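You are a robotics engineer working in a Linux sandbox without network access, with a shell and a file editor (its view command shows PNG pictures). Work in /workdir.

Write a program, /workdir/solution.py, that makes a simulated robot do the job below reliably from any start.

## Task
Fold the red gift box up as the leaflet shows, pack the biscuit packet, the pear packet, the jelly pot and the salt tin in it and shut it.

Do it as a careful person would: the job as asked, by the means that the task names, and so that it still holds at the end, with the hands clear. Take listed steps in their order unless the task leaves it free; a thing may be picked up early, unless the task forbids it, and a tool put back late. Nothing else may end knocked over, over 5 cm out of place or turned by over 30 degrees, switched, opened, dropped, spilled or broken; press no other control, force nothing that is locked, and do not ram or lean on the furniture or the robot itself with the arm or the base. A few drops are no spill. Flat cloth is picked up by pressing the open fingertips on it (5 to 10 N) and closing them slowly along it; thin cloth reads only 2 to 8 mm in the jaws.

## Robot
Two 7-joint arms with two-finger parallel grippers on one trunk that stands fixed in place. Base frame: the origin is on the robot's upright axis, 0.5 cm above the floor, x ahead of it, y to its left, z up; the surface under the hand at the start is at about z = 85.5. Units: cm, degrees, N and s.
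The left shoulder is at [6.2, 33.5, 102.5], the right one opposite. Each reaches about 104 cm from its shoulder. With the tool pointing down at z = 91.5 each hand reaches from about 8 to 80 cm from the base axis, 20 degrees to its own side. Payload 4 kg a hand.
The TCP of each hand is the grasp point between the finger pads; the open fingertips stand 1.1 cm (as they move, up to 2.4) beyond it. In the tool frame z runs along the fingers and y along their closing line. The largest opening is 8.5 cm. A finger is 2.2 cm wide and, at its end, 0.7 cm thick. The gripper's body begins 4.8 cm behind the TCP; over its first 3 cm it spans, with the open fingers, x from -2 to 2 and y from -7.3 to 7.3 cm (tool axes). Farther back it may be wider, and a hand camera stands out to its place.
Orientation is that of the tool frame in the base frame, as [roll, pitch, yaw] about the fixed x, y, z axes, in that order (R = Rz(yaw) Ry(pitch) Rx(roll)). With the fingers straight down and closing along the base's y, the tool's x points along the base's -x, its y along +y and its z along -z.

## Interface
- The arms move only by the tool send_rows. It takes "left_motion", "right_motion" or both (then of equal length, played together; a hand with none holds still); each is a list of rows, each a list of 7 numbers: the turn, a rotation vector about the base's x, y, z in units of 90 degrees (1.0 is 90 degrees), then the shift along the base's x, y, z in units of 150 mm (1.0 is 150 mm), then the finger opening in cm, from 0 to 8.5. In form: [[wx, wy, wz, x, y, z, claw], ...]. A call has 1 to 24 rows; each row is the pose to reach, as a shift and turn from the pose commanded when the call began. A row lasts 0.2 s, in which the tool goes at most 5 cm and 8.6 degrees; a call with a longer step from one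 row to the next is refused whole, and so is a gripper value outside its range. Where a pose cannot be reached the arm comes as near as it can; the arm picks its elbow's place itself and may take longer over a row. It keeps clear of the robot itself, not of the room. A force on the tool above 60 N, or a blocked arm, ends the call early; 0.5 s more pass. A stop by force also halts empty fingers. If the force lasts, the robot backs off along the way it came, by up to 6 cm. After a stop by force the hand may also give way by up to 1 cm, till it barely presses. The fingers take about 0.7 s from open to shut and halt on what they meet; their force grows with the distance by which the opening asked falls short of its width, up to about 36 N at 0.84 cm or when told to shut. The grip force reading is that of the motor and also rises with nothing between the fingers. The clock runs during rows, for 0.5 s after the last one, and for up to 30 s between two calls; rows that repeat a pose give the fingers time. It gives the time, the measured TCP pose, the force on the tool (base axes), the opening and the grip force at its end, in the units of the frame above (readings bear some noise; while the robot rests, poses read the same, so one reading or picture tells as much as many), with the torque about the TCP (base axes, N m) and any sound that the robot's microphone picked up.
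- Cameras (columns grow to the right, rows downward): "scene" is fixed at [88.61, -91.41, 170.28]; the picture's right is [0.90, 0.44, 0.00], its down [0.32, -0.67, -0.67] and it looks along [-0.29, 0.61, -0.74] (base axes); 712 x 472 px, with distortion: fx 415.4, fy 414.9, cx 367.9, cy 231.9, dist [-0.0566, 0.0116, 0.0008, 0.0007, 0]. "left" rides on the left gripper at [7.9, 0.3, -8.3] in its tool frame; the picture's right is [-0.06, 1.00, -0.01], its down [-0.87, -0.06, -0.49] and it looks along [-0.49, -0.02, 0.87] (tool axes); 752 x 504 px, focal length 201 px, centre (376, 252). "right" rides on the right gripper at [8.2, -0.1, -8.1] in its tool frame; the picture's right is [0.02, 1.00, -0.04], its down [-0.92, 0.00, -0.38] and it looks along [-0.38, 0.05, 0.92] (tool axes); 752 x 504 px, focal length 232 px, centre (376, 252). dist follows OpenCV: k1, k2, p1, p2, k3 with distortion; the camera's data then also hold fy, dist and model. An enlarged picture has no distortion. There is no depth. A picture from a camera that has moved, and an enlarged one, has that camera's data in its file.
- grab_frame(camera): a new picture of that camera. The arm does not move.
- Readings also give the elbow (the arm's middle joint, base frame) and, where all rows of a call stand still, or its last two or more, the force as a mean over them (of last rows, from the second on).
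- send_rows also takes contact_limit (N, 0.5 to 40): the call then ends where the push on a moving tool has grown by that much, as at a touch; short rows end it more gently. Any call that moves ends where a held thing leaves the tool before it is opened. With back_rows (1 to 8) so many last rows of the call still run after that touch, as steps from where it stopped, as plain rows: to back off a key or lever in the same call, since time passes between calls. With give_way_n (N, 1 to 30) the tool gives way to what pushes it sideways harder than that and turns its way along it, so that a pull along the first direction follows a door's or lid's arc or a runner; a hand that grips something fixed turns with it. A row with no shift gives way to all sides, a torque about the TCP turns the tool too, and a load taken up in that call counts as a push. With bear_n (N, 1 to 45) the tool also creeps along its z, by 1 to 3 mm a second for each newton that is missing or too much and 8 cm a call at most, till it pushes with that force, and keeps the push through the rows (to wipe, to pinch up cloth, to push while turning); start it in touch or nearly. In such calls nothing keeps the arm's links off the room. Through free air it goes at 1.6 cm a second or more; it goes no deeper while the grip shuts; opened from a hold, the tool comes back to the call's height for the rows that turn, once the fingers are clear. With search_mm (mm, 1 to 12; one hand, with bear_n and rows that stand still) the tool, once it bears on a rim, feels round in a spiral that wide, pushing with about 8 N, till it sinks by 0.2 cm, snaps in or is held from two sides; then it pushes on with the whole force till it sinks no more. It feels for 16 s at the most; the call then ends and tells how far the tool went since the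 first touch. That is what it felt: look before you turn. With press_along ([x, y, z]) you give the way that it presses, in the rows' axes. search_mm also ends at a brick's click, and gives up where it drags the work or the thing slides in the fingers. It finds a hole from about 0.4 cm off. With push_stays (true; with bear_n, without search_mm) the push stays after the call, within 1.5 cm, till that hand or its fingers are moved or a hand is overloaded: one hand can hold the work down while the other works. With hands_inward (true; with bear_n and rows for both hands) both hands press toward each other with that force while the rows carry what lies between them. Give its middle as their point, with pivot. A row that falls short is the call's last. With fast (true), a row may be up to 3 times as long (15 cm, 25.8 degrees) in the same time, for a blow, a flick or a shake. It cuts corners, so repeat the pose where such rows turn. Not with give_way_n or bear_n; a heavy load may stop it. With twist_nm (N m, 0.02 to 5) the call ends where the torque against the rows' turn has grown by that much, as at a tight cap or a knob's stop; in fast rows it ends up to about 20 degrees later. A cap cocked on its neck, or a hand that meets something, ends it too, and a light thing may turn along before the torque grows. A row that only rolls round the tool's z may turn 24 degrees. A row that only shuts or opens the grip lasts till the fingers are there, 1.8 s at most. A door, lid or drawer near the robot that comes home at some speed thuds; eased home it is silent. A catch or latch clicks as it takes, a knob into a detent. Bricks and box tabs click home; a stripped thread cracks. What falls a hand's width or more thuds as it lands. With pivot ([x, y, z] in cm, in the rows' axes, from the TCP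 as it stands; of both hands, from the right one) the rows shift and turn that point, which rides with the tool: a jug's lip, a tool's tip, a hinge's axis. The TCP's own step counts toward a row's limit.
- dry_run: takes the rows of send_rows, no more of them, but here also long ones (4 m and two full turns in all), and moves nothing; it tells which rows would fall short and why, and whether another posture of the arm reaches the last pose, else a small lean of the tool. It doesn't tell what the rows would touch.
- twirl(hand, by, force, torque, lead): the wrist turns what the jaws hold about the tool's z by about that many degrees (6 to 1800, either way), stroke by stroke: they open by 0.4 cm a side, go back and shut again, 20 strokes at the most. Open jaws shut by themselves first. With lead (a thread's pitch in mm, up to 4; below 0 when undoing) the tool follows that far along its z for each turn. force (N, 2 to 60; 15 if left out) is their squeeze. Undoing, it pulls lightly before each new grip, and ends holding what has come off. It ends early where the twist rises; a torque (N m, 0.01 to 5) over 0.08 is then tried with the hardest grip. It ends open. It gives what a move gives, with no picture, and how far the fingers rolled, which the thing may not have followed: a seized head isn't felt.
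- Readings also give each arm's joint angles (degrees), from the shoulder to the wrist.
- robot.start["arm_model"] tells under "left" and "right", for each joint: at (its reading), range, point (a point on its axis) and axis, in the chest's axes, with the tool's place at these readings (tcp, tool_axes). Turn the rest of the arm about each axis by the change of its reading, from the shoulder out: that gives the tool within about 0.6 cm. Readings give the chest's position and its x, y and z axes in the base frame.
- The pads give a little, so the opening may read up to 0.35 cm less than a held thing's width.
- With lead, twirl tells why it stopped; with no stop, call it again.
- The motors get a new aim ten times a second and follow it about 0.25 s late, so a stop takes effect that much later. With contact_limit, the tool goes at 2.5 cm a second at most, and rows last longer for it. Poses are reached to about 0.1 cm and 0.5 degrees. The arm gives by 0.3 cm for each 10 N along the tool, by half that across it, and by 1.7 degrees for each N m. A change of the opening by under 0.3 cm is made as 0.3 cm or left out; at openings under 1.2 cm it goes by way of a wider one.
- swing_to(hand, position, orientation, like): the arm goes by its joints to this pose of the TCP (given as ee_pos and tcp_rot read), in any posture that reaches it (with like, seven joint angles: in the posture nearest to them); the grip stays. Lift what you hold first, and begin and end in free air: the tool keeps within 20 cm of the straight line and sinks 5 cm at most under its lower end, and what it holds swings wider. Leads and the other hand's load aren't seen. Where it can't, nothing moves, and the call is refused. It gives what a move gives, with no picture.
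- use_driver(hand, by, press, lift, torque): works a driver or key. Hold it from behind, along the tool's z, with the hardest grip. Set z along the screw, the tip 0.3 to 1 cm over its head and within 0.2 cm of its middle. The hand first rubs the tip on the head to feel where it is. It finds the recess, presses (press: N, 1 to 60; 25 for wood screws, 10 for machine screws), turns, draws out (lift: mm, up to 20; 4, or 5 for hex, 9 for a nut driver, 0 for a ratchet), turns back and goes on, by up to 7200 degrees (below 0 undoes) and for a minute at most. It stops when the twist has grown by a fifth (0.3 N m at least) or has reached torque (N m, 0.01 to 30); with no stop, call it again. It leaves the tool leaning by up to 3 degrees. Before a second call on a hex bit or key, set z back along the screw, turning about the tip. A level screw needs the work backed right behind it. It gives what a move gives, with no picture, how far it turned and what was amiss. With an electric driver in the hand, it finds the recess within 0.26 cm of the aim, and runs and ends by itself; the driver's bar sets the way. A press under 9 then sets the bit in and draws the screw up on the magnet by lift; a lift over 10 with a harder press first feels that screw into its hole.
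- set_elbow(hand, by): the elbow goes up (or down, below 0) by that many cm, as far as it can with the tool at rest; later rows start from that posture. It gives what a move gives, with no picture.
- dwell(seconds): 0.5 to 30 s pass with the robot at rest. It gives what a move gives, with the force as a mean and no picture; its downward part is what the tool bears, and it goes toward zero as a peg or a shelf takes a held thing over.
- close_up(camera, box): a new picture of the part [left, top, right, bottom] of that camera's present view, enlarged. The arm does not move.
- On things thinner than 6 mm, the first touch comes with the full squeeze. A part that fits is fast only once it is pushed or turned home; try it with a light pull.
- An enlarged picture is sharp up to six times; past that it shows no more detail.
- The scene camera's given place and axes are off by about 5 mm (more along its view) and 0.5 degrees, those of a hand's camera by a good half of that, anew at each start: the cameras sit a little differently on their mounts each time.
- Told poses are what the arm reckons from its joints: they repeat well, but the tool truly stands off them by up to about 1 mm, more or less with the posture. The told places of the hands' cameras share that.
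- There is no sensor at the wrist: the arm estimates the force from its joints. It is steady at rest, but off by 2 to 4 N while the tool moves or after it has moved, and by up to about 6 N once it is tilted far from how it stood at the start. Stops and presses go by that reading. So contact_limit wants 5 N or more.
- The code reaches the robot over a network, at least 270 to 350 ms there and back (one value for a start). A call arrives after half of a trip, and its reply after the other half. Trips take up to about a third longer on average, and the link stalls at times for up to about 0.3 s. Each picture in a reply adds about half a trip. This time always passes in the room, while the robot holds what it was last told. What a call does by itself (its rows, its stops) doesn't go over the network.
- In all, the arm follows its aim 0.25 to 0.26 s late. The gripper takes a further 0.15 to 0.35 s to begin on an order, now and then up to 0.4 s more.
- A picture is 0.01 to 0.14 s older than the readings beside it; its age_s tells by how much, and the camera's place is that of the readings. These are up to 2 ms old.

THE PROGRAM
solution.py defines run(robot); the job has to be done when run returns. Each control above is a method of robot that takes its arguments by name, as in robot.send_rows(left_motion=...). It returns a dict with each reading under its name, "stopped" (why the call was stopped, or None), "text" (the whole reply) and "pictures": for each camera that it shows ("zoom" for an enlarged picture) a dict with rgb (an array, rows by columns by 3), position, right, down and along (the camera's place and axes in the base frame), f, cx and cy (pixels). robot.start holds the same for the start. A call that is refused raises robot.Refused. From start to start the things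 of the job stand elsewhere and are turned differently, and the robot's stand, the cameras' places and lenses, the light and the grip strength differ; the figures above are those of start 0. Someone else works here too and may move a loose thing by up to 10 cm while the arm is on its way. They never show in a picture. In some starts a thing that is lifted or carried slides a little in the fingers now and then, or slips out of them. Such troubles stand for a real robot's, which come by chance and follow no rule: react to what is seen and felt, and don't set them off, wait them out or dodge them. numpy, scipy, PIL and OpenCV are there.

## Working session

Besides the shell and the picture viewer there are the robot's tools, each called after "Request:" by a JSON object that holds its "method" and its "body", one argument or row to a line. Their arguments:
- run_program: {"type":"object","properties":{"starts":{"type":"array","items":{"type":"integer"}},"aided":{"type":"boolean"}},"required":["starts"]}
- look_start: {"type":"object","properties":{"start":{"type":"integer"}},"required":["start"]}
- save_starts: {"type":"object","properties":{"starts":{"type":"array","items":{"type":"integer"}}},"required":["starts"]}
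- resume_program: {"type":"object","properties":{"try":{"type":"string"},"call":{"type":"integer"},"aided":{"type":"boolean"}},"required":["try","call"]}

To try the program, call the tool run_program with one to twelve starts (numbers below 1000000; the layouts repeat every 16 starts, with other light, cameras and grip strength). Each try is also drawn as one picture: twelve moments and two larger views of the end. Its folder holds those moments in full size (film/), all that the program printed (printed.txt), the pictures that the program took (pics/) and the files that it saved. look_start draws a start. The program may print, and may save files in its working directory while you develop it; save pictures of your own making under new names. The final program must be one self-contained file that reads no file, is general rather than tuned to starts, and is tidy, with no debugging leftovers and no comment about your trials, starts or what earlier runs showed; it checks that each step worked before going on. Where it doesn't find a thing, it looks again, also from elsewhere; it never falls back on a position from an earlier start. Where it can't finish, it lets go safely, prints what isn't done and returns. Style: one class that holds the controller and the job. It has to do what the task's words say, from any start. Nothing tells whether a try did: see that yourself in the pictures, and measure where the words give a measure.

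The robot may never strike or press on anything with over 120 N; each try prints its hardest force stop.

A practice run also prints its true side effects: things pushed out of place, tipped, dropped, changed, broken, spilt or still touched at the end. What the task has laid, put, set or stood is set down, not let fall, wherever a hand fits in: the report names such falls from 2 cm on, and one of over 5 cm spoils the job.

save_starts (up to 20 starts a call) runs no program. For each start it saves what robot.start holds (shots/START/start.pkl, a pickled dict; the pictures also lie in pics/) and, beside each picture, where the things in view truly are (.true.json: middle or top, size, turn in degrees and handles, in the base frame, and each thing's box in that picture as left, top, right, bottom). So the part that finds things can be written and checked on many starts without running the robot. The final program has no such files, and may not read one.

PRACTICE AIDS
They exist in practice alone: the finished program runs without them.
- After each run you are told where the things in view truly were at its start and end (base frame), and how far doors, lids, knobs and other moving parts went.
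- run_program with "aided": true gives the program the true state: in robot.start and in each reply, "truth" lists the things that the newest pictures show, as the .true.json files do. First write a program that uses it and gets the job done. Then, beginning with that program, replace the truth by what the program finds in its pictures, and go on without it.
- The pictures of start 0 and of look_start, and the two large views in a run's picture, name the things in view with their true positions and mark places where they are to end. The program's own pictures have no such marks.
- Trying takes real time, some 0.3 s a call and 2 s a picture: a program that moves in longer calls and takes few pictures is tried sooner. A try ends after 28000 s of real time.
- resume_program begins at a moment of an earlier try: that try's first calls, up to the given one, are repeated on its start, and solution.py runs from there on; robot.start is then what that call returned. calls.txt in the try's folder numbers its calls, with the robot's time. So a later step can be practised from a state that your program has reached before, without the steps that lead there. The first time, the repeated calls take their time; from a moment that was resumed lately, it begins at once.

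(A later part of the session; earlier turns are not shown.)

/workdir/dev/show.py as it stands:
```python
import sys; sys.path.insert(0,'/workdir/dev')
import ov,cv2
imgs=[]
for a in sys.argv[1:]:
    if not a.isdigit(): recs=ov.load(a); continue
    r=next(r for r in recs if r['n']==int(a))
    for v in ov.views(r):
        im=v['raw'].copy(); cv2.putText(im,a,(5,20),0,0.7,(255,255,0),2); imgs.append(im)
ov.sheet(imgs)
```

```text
truly, at the end (base frame, cm): serving board middle [44.6, 14.1, 86.7], turned 82.0 degrees; red gift box left wall top middle [48.0, -6.4, 92.0], turned to 92.9 degrees (shut 90.0, open 0.0); red gift box left outer wall middle [47.9, -6.2, 89.1], turned to 89.6 degrees (shut 90.0, open 0.0); red gift box left lid wing middle [47.9, -7.1, 89.6], turned to 92.0 degrees (shut 90.0, open 0.0); red gift box left inner wall middle [48.0, -6.7, 89.1], turned to 86.6 degrees (shut 90.0, open 0.0); red gift box right wall top middle [49.6, -26.1, 92.0], turned to 89.9 degrees (shut 90.0, open 0.0); juice glass middle [63.2, 3.5, 90.4], turned 84.0 degrees; red gift box right lid wing middle [49.5, -25.3, 89.6], turned to 94.0 degrees (shut 90.0, open 0.0); red gift box right outer wall middle [49.6, -26.3, 89.1], turned to 89.6 degrees (shut 90.0, open 0.0); red gift box right inner wall middle [49.6, -25.8, 89.2], turned to 90.4 degrees (shut 90.0, open 0.0); juice glass middle [63.1, 19.8, 90.4], turned 98.0 degrees; red gift box lid middle [48.9, -16.2, 91.8], turned to 91.5 degrees (shut 90.0, open 0.0); red gift box front wall middle [42.7, -16.7, 89.1], turned to 89.5 degrees (shut 90.0, open 0.0); red gift box back wall middle [54.8, -15.7, 89.1], turned to 90.5 degrees (shut 90.0, open 0.0); walnut middle [63.3, -50.5, 88.0], turned 143.0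 degrees; walnut middle [68.4, -50.0, 88.1], turned 121.0 degrees
truly, parts that move: red gift box front wall turns from 90 (shut) to 0 (open) degrees: 0 at the start, 0 to 150.5 on the way, 89.5 at the end; red gift box left outer wall turns from 90 (shut) to 0 (open) degrees: 0 at the start, 0 to 90.5 on the way, 89.6 at the end; red gift box left front ear turns from 90 (shut) to 0 (open) degrees: -0 at the start, -29.2 to 157.4 on the way, 89.5 at the end; red gift box back wall turns from 90 (shut) to 0 (open) degrees: -0 at the start, -0 to 91.8 on the way, 90.5 at the end; red gift box left wall top turns from 90 (shut) to 0 (open) degrees: 0 at the start, 0 to 103.4 on the way, 92.9 at the end; red gift box right front ear turns from 90 (shut) to 0 (open) degrees: -0 at the start, -29.2 to 150.3 on the way, 89.5 at the end; red gift box right outer wall turns from 90 (shut) to 0 (open) degrees: 0 at the start, 0 to 90.4 on the way, 89.6 at the end; red gift box left back ear turns from 90 (shut) to 0 (open) degrees: 0 at the start, 0 to 151.8 on the way, 89.6 at the end
The box is folded, packed and shut.
```

```bash
cd /workdir; ./sm 069; grep -n "SIGHT\|GLANCE\|squeeze" runs/069_start145/log.txt | sed 's/ J\[[^]]*\]//' | cut -c1-200
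```

```text
069_start145 L1 n=457 {'raise_side/press': 6} 82:raise_back/advance:F20 118:lookerr[0.17,6.01,1.33] 130:STANDS False 91.2 136:BW19/41 168:roll_side:STOP(left) 367:GLANCE None jell[-0.54,-10.85,-0.6]L0.64 369:GLANCE None jell[-0.54,-10.85,-0.6]L0.64 399:pick:item 400:GLANCE None salt[-0.04,-0.0,-0.07]L0.21 412:GLANCE None salt[-0.17,-0.02,-0.07]L0.21 414:GLANCE None salt[-0.17,-0.02,-0.07]L0.21
069_start147 L3 n=410  82:raise_back/advance:F21 90:lookerr[0.57,-0.02,1.48]
069_start154 L10 n=409  82:raise_back/advance:F24
069_start155 L11 n=414  142:roll_side:STOP(left)
069_start156 L12 n=410  
069_start158 L14 n=419  140:roll_side:STOP(left) 142:roll_side:STOP(left) 189:roll_side:STOP(left) 352:pick:STOP
069_start161 L1 n=411  82:raise_back/advance:F23
069_start162 L2 n=432 {'raise_front': 4} 96:raise_back/advance:F22 157:roll_side:STOP(left) 158:roll_side:STOP(left) 206:roll_side:STOP(left) 207:roll_side:STOP(left)
069_start163 L3 n=410  82:raise_back/advance:F21 90:lookerr[0.53,0.08,1.17] 193:lookerr[-0.15,0.4,-1.6] 239:lookerr[-0.04,-0.43,0.45]
069_start177 L1 n=411  82:raise_back/advance:F19 189:roll_side:STOP(left)
069_start178 L2 n=411  83:raise_back/advance:F24
069_start194 L2 n=427 {'raise_front': 4} 97:raise_back/advance:F22 124:lookerr[0.38,0.32,1.3] 206:roll_side:STOP(left)
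312:SIGHT bisc[0.04, 0.01, -0.14]L0.27y1 pear[0.03, 0.08, -0.08]L0.13y-0
317:SIGHT bisc[0.04, 0.01, -0.18]L0.23y1 pear[0.03, 0.08, -0.09]L0.08y-0
322:SIGHT pear[0.17, 0.1, -0.08]L0.09y0 jell[-0.43, -10.78, -0.64]L0.68 salt[0.17, 0.02, -0.14]L0.33
327:SIGHT bisc[0.1, 0.06, -0.17]L0.31y1 pear[0.08, 0.11, -0.03]L0.06y0 jell[-0.5, -10.73, -0.67]L0.67
342:SIGHT bisc[0.04, -0.0, -0.1]L0.22y0 pear[0.03, 0.04, 0.07]L0.08y-1
346:GLANCE 0.1 bisc[-0.01, -0.1, -0.1]L0.22y1
349:GLANCE 0.0 bisc[-0.02, -0.1, -0.1]L0.22y0
352:GLANCE 0.0 bisc[-0.03, -0.11, -0.1]L0.22y0
353:316 squeeze/grip l[-2.6,25.0,2.4] F[1,1,0] g4.35/5.0 D51
366:GLANCE 0.1 bisc[-0.03, -0.06, -0.27]L0.22y0
372:SIGHT pear[0.14, 0.04, -0.02]L0.02y-0 jell[-0.45, -10.81, -0.58]L0.60 salt[0.15, -0.01, -0.08]L0.30
375:GLANCE 0.1 pear[0.1, -0.04, -0.02]L0.02y-0
378:GLANCE 0.1 pear[-0.0, 0.02, -0.02]L0.02y1
381:GLANCE 0.1 pear[-0.01, -0.06, -0.02]L0.02y-1
382:339 squeeze/grip l[-3.2,35.5,2.5] F[0,0,0] g4.0/7.8 D40
395:GLANCE 0.1 pear[-0.08, -0.02, -0.22]L0.02y1
410:SIGHT jell[-0.5, -10.76, -0.6]L0.64
413:GLANCE 0.1 jell[-0.54, -10.85, -0.6]L0.64
416:GLANCE None jell[-0.54, -10.85, -0.6]L0.64
419:GLANCE None jell[-0.54, -10.85, -0.6]L0.64
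420:370 squeeze/grip l[-12.2,24.1,1.7] F[-1,1,1] g4.61/17.3 D35
433:GLANCE 0.1 jell[10.31, -37.3, -1.07]L0.64
439:SIGHT jell[0.01, 0.13, -0.2]L0.72
444:SIGHT jell[10.51, -37.35, -1.77]L0.71 salt[0.21, -0.05, -0.17]L0.41
449:SIGHT pear[0.2, 0.05, 0.37]L-0.52y3 jell[10.38, -37.28, -1.68]L0.71 salt[0.09, 0.01, -0.07]L0.21
452:GLANCE 0.1 salt[0.02, -0.0, -0.07]L0.21
455:GLANCE 0.1 salt[-0.04, -0.0, -0.07]L0.21
458:GLANCE None salt[-0.04, -0.0, -0.07]L0.21
459:401 squeeze/grip l[2.7,-0.3,1.1] F[0,1,1] g4.61/17.8 D63
472:GLANCE None salt[-0.17, -0.02, -0.07]L0.21
475:GLANCE None salt[-0.17, -0.02, -0.07]L0.21
```

```bash
cd /workdir && ./res 069_start145 290 x; ./res 069_start145 363 x;  ./res 069_start145 117 x; grep SURVEY runs/069_start145/log.txt; ./lg 069_start145 108 137 | cut -c1-140
```

```text
SURVEY [ 44.8 -17.9 -25. ] [0.0, 0.07, 0.03] dz -0.07 {'left': [0.01, 0.04, -0.49, 0.15, -0.05, 0.46, 0.25], 'right': [-0.11, -0.1, 0.02, 0.22, -0.06, 0.11, 0.05]}
LOOK [-0.03, 0.2, -0.62] moved [0.0, -0.1, -1.0] []
110 sweep_ear/travel l[7.1,15.8,10.2] F[-1,1,1] g0.0 D62 box[-0.0,0.2,-0.6]t1
111 sweep_ear l[8.4,12.9,3.0] F[0,1,1] g0.0 D62 box[-0.0,0.2,-0.6]t1
112 sweep_ear l[2.5,12.5,3.2] F[-1,1,0] g0.0 D54 LBE=71 box[-0.0,0.2,0.4]t1
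113 sweep_ear/press r[4.0,-9.6,0.8] F[2,0,18] g0.2 D30 box[-0.0,0.2,0.4]t1
114 sweep_ear/crease l[3.2,6.4,3.6] F[-1,0,0] g0.0 D60 LBE=153 LID=-3 box[-0.0,0.2,0.4]t1
116 sweep_ear/crease l[3.7,13.6,9.0] F[1,1,0] g0.0 D57 LBE=91 box[-0.0,0.2,-0.6]t0
LOOK [0.17, 6.01, 1.33] moved [-2.8, -5.1, -2.0] [('LBE', 90, 90.8)]
119 raise_side/ease r[4.4,-3.8,0.8] F[1,-1,1] g0.2 D31 BW=90 box[0.1,5.9,1.3]t0
120 raise_side/travel l[-0.3,21.9,12.6] F[1,0,0] g0.0 D64 RO=0 LID=-1 box[0.2,5.9,1.3]t0
121 raise_side r[4.5,-4.3,2.5] F[1,-1,-1] g0.2 D27 RO=10 RT=2 BW=84 RI=2 RBE=88 box[0.5,5.6,0.3]t16
122 raise_side/press r[4.0,-4.6,0.8] F[3,0,2] g0.2 D25 RO=15 BW=89 RBE=85 box[0.4,5.5,-3.7]t15
123 raise_side l[-0.3,21.1,4.9] F[0,1,1] g0.0 D61 LO=-23 LI=-2 LT=-3 box[0.4,5.5,-3.7]t14
124 raise_side/crease l[-0.4,9.0,9.5] F[1,1,0] g0.0 D63 LO=-9 box[0.4,5.5,-3.7]t15
126 raise_side/crease l[-0.4,18.4,16.1] F[2,0,0] g0.0 D65 box[0.4,5.5,-3.7]t15
127 raise_side/ease r[3.9,-4.6,0.9] F[1,0,1] g0.2 D26 box[0.3,5.4,-3.7]t15
128 raise_side r[4.5,-3.6,1.0] F[1,-2,1] g0.2 D31 RO=3 RBE=83 box[1.2,6.8,-4.7]t1
129 raise_side/press r[4.5,-3.7,0.8] F[1,-2,14] g0.2 D30 RO=1 BW=91 box[1.3,6.7,-4.7]t1
STANDS False 91.2
131 release_ear/ease r[4.5,-3.7,0.9] F[1,-1,0] g0.2 D31 box[1.3,6.7,-4.7]t1
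132 release_ear/grip r[4.2,-3.7,1.4] F[1,-1,0] g6.04 D31 LO=-3 BW=42 box[0.3,6.9,-6.7]t10
133 raise_side/release_ear r[1.3,-3.9,5.5] F[1,-1,-1] g6.04 D31 LT=1 box[0.8,6.9,-6.7]t22
LOOK [-0.08, 0.07, 0.15] moved [3.7, 5.7, -6.8] [('BW', 19, 40.6), ('LO', -9, -3.5)]
137 raise_back/travel r[10.6,-9.8,7.3] F[-2,0,0] g6.04 D68 BW=40 box[0.6,0.0,-0.8]t34[(267, 'locate'), (278, 'locate'), (283, 'sight'), (287, 'sight'), (291, 'sight'), (295, 'sight'), (303, 'locate'), (308, 'sight'), (311, 'unmoved'), (313, 'unmoved')]
```

```bash
cd /workdir && python3 dev/show.py 069_start145 117 291 295 363
```

```text
(no output)
```

View /workdir/pics/m.png

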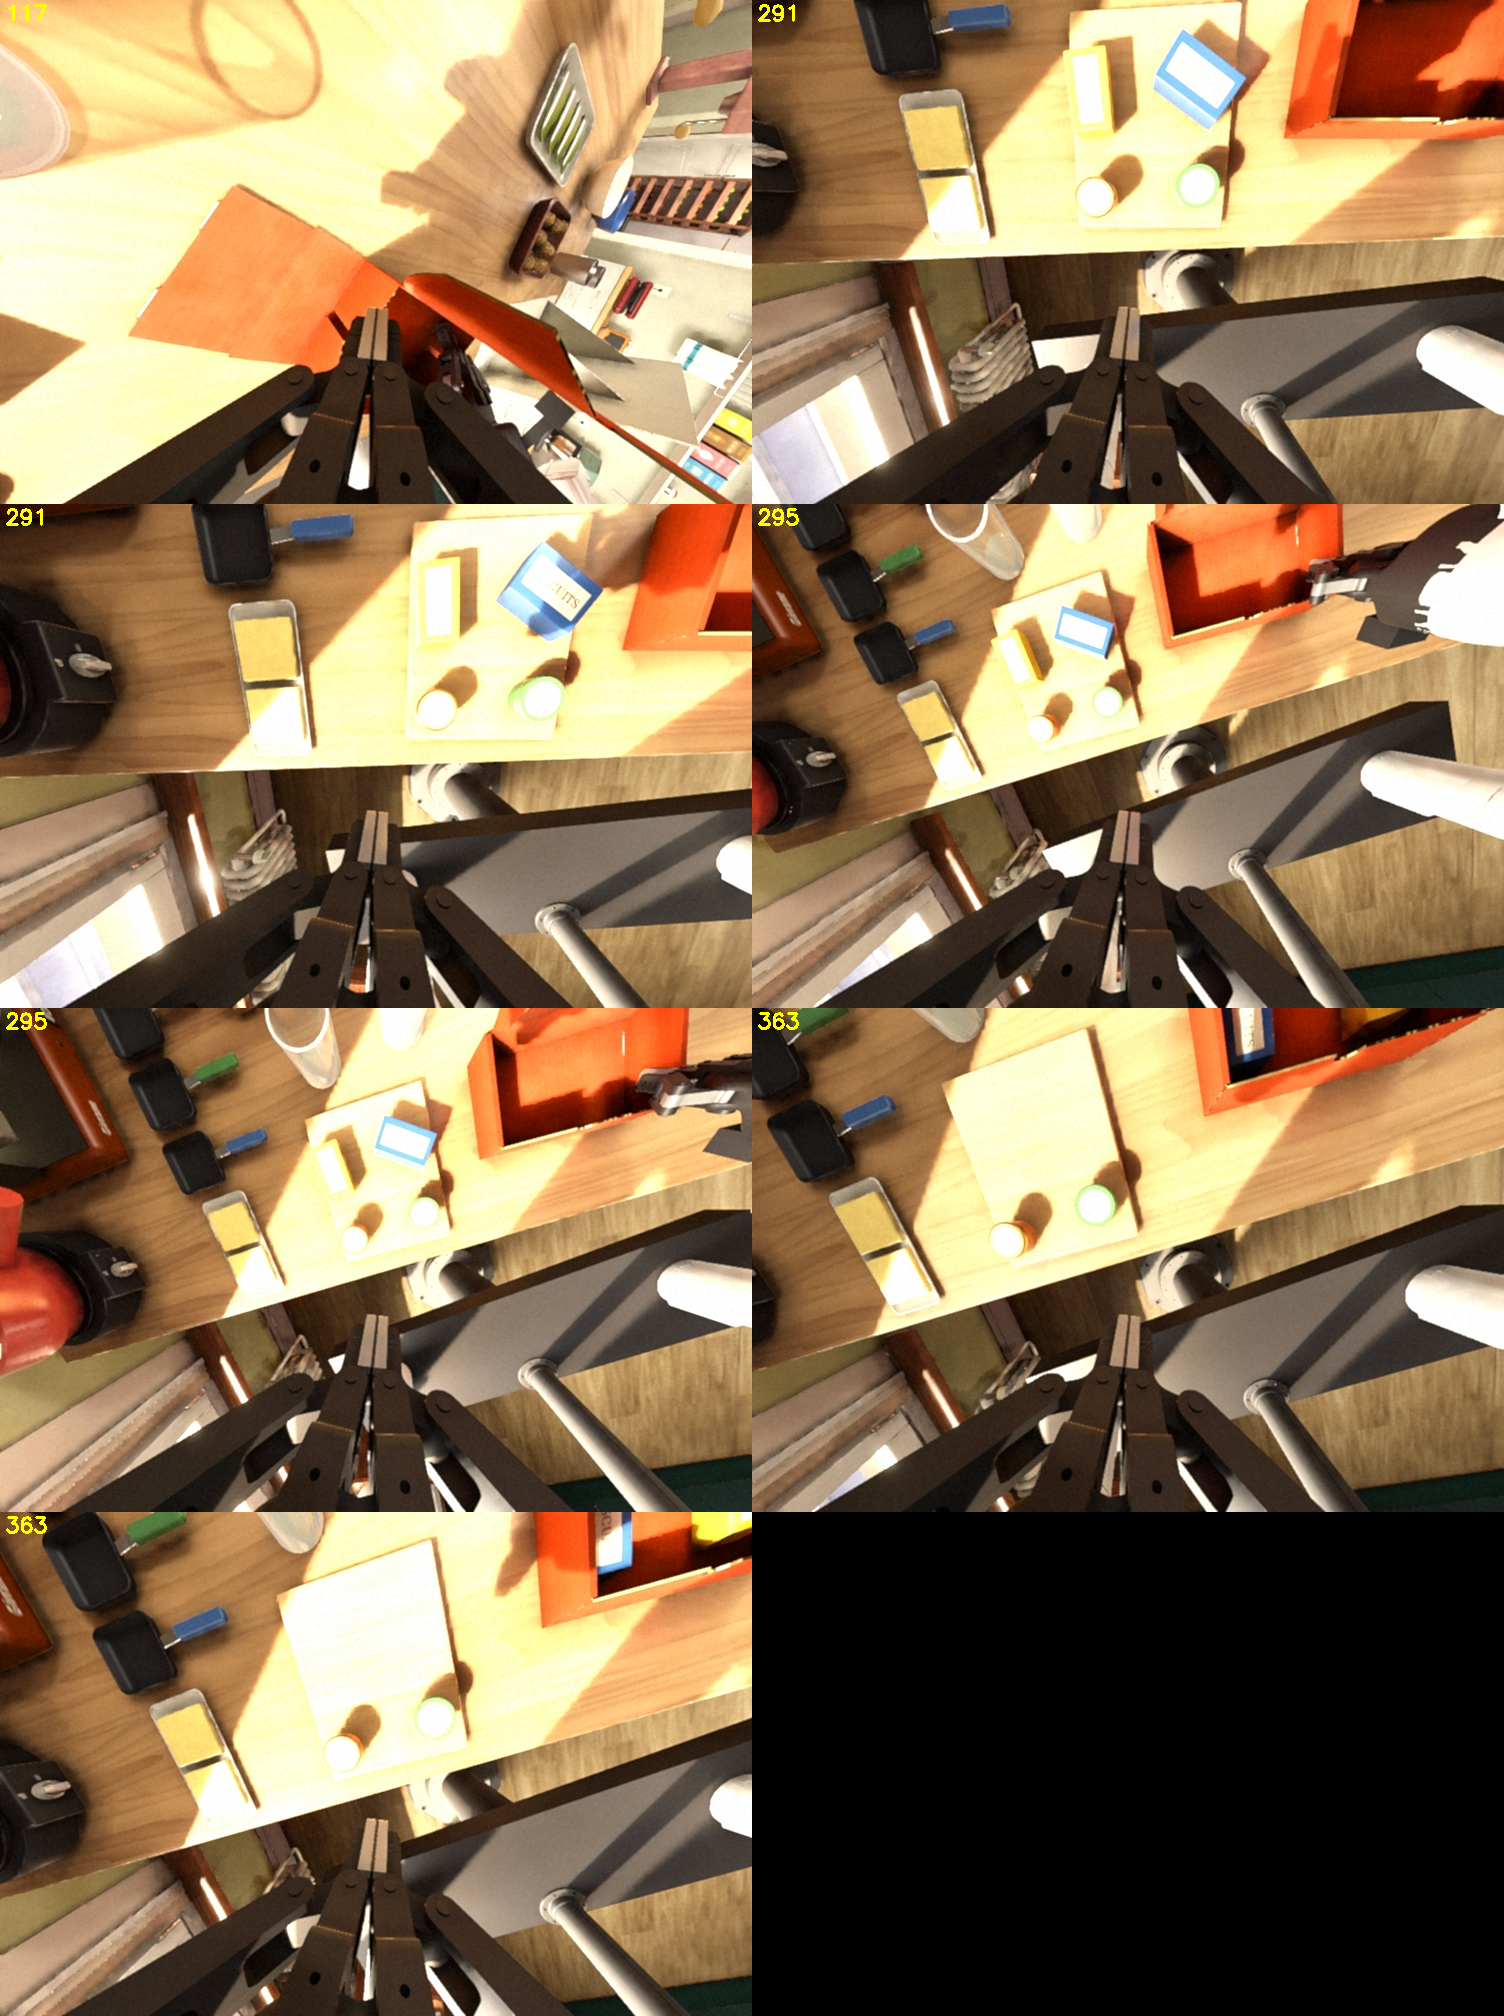

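```bash
cd /workdir && ./res 069_start145 363 'for k,b in enumerate(([250,60,500,280],[400,170,470,240],[310,205,380,275])):
    p=robot.close_up(camera="left",box=b)["pictures"]["zoom"]; print({a:v for a,v in p.items() if a!="rgb"},np.asarray(p["rgb"]).shape); cv2.imwrite(f"z{k}.png",np.asarray(p["rgb"],np.uint8)[...,::-1])
spot=np.array([42.5,20,88.]); yaw=azimuth(spot-SHOULDER["left"])
for k,(lean,back,h) in enumerate(((25,7,15),(40,9,13),(25,5,10))):
    j.travel("left",(np.r_[spot[:2],j.table+h]-back*heading(yaw),tool(yaw,lean,yaw+180),0.0))
    cv2.imwrite(f"y{k}.png",np.asarray(robot.grab_frame(camera="left")["pictures"]["left"]["rgb"],np.uint8)[...,::-1])'; python3 dev/show.py 069_start145 365 367 369 386 390 394 396 398
```

```text
(no output)
```

View /workdir/pics/m.png

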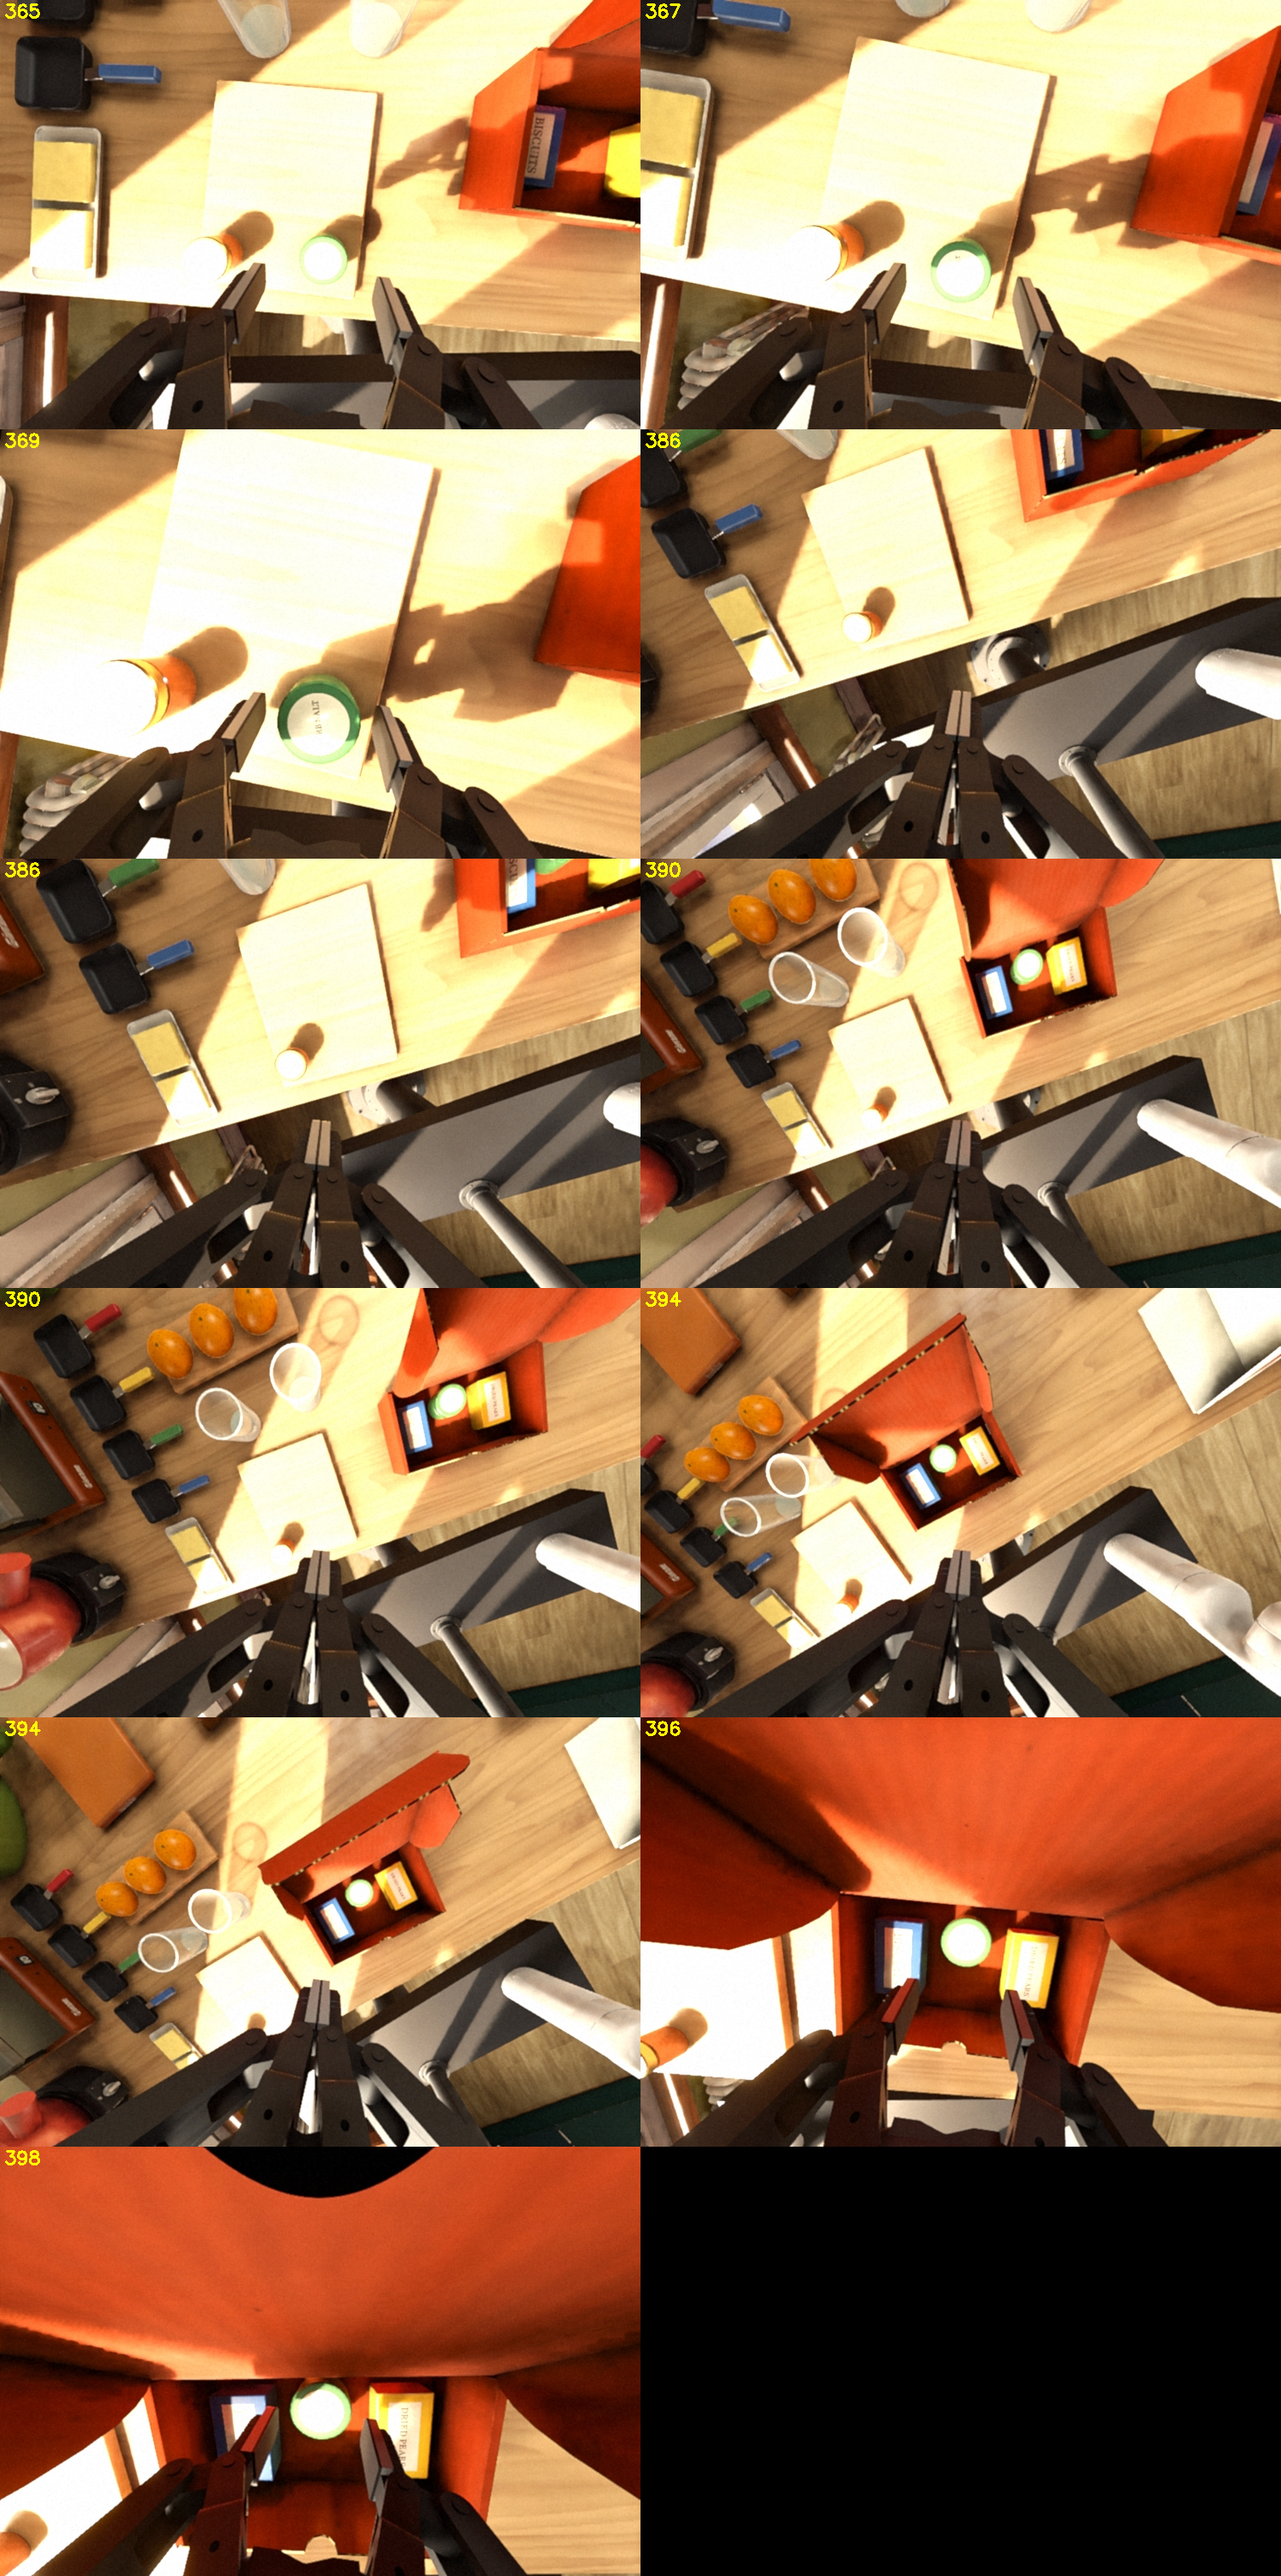

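Request:
{"method": "resume_program", "body": {
  "try": "069_start145",
  "call": 363,
  "aided": true
}}

```text
start 145: the program ran to its end; ended at 849 s after 10 calls; force stops 0; side effects: none; picture: runs/070_start145/film.png
truly, at the start (base frame, cm): red gift box middle [44.8, -17.8, 85.6], turned -115.0 degrees; biscuit packet middle [51.8, 12.4, 88.1], turned -133.0 degrees; red gift box inside top [45.2, -18.0, 85.7], turned -115.0 degrees; pear packet middle [52.6, 23.0, 88.0], turned 176.0 degrees; jelly pot middle [42.5, 24.2, 88.3], turned 106.0 degrees; salt tin middle [41.9, 13.4, 88.1], turned 12.0 degrees; serving board middle [49.1, 17.2, 86.1], turned -99.0 degrees; red gift box front wall middle [36.7, -14.0, 85.6], turned to 0.0 degrees (shut 90.0, open 0.0); red gift box right front ear middle [31.4, -25.3, 85.6], turned to -0.0 degrees (shut 90.0, open 0.0); red gift box left front ear middle [42.2, -2.7, 85.6], turned to -0.0 degrees (shut 90.0, open 0.0); juice glass middle [66.6, 18.7, 89.9], turned 114.0 degrees; red gift box right outer wall middle [39.2, -29.5, 85.6], turned to 0.0 degrees (shut 90.0, open 0.0); red gift box left outer wall middle [50.4, -6.1, 85.6], turned to 0.0 degrees (shut 90.0, open 0.0); red gift box left inner wall middle [53.1, -0.5, 85.6], turned to 0.0 degrees (shut 90.0, open 0.0); red gift box right wall top middle [37.9, -32.4, 85.6], turned to 0.0 degrees (shut 90.0, open 0.0); juice glass middle [65.5, 6.4, 89.9], turned 45.0 degrees
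truly, at the end (base frame, cm): red gift box middle [50.3, -12.5, 85.6], turned -100.0 degrees; biscuit packet middle [51.7, -6.6, 87.1], turned 169.0 degrees; red gift box inside top [50.7, -12.6, 85.7], turned -100.0 degrees; pear packet middle [49.7, -18.6, 87.0], turned 172.0 degrees; jelly pot middle [42.5, 24.2, 88.3], turned 106.0 degrees; salt tin middle [41.9, 13.4, 88.1], turned 12.0 degrees; serving board middle [49.1, 17.2, 86.1], turned -99.0 degrees; red gift box right lid wing middle [55.3, -22.8, 98.0], turned to 90.5 degrees (shut 90.0, open 0.0); red gift box tuck flap middle [59.7, -14.2, 104.4], turned to 60.9 degrees (shut 90.0, open 0.0); red gift box right wall top middle [48.6, -22.2, 91.4], turned to 90.7 degrees (shut 90.0, open 0.0); red gift box lid middle [58.8, -14.0, 96.9], turned to -23.3 degrees (shut 90.0, open 0.0); raclette cheese slice middle [44.7, 43.2, 86.3]; red gift box right outer wall middle [48.5, -22.4, 88.5], turned to 89.6 degrees (shut 90.0, open 0.0); cheese plate middle [48.5, 42.8, 85.9], turned 84.0 degrees; raclette cheese slice middle [52.3, 42.4, 86.3]; red gift box left front ear middle [48.7, -2.2, 88.4], turned to 89.5 degrees (shut 90.0, open 0.0)
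truly, parts that move: red gift box front wall turns from 90 (shut) to 0 (open) degrees: 0 at the start, 0 to 150.1 on the way, 89.4 at the end; red gift box right front ear turns from 90 (shut) to 0 (open) degrees: -0 at the start, -27.7 to 146.5 on the way, 89.5 at the end; red gift box left front ear turns from 90 (shut) to 0 (open) degrees: -0 at the start, -27.7 to 148.8 on the way, 89.5 at the end; red gift box right outer wall turns from 90 (shut) to 0 (open) degrees: 0 at the start, 0 to 90.4 on the way, 89.6 at the end; red gift box left outer wall turns from 90 (shut) to 0 (open) degrees: 0 at the start, -22.7 to 90.4 on the way, 89.6 at the end; red gift box left inner wall turns from 90 (shut) to 0 (open) degrees: 0 at the start, -1.6 to 106.9 on the way, 89.5 at the end; red gift box right wall top turns from 90 (shut) to 0 (open) degrees: 0 at the start, 0 to 103.9 on the way, 90.7 at the end; red gift box left wall top turns from 90 (shut) to 0 (open) degrees: 0 at the start, -2.7 to 103.9 on the way, 90.6 at the end
{'position': array([ 44.69,  17.8 , 113.74]), 'right': array([-0.4062, -0.912 , -0.0556]), 'down': array([-0.8949,  0.385 ,  0.2256]), 'along': array([-0.1844,  0.1414, -0.9726]), 'f': 494.1, 'cx': 378.3, 'cy': 439.9, 'age_s': 0.025} (504, 752, 3)
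{'position': array([ 44.69,  17.8 , 113.74]), 'right': array([-0.4062, -0.9121, -0.0555]), 'down': array([-0.8949,  0.3849,  0.2257]), 'along': array([-0.1845,  0.1414, -0.9726]), 'f': 1553.0, 'cx': -48.8, 'cy': 590.4, 'age_s': 0.042} (504, 752, 3)
{'position': array([ 44.69,  17.8 , 113.73]), 'right': array([-0.4062, -0.9121, -0.0556]), 'down': array([-0.8949,  0.3849,  0.2258]), 'along': array([-0.1846,  0.1415, -0.9726]), 'f': 1553.0, 'cx': 599.2, 'cy': 338.4, 'age_s': 0.041} (504, 752, 3)
```

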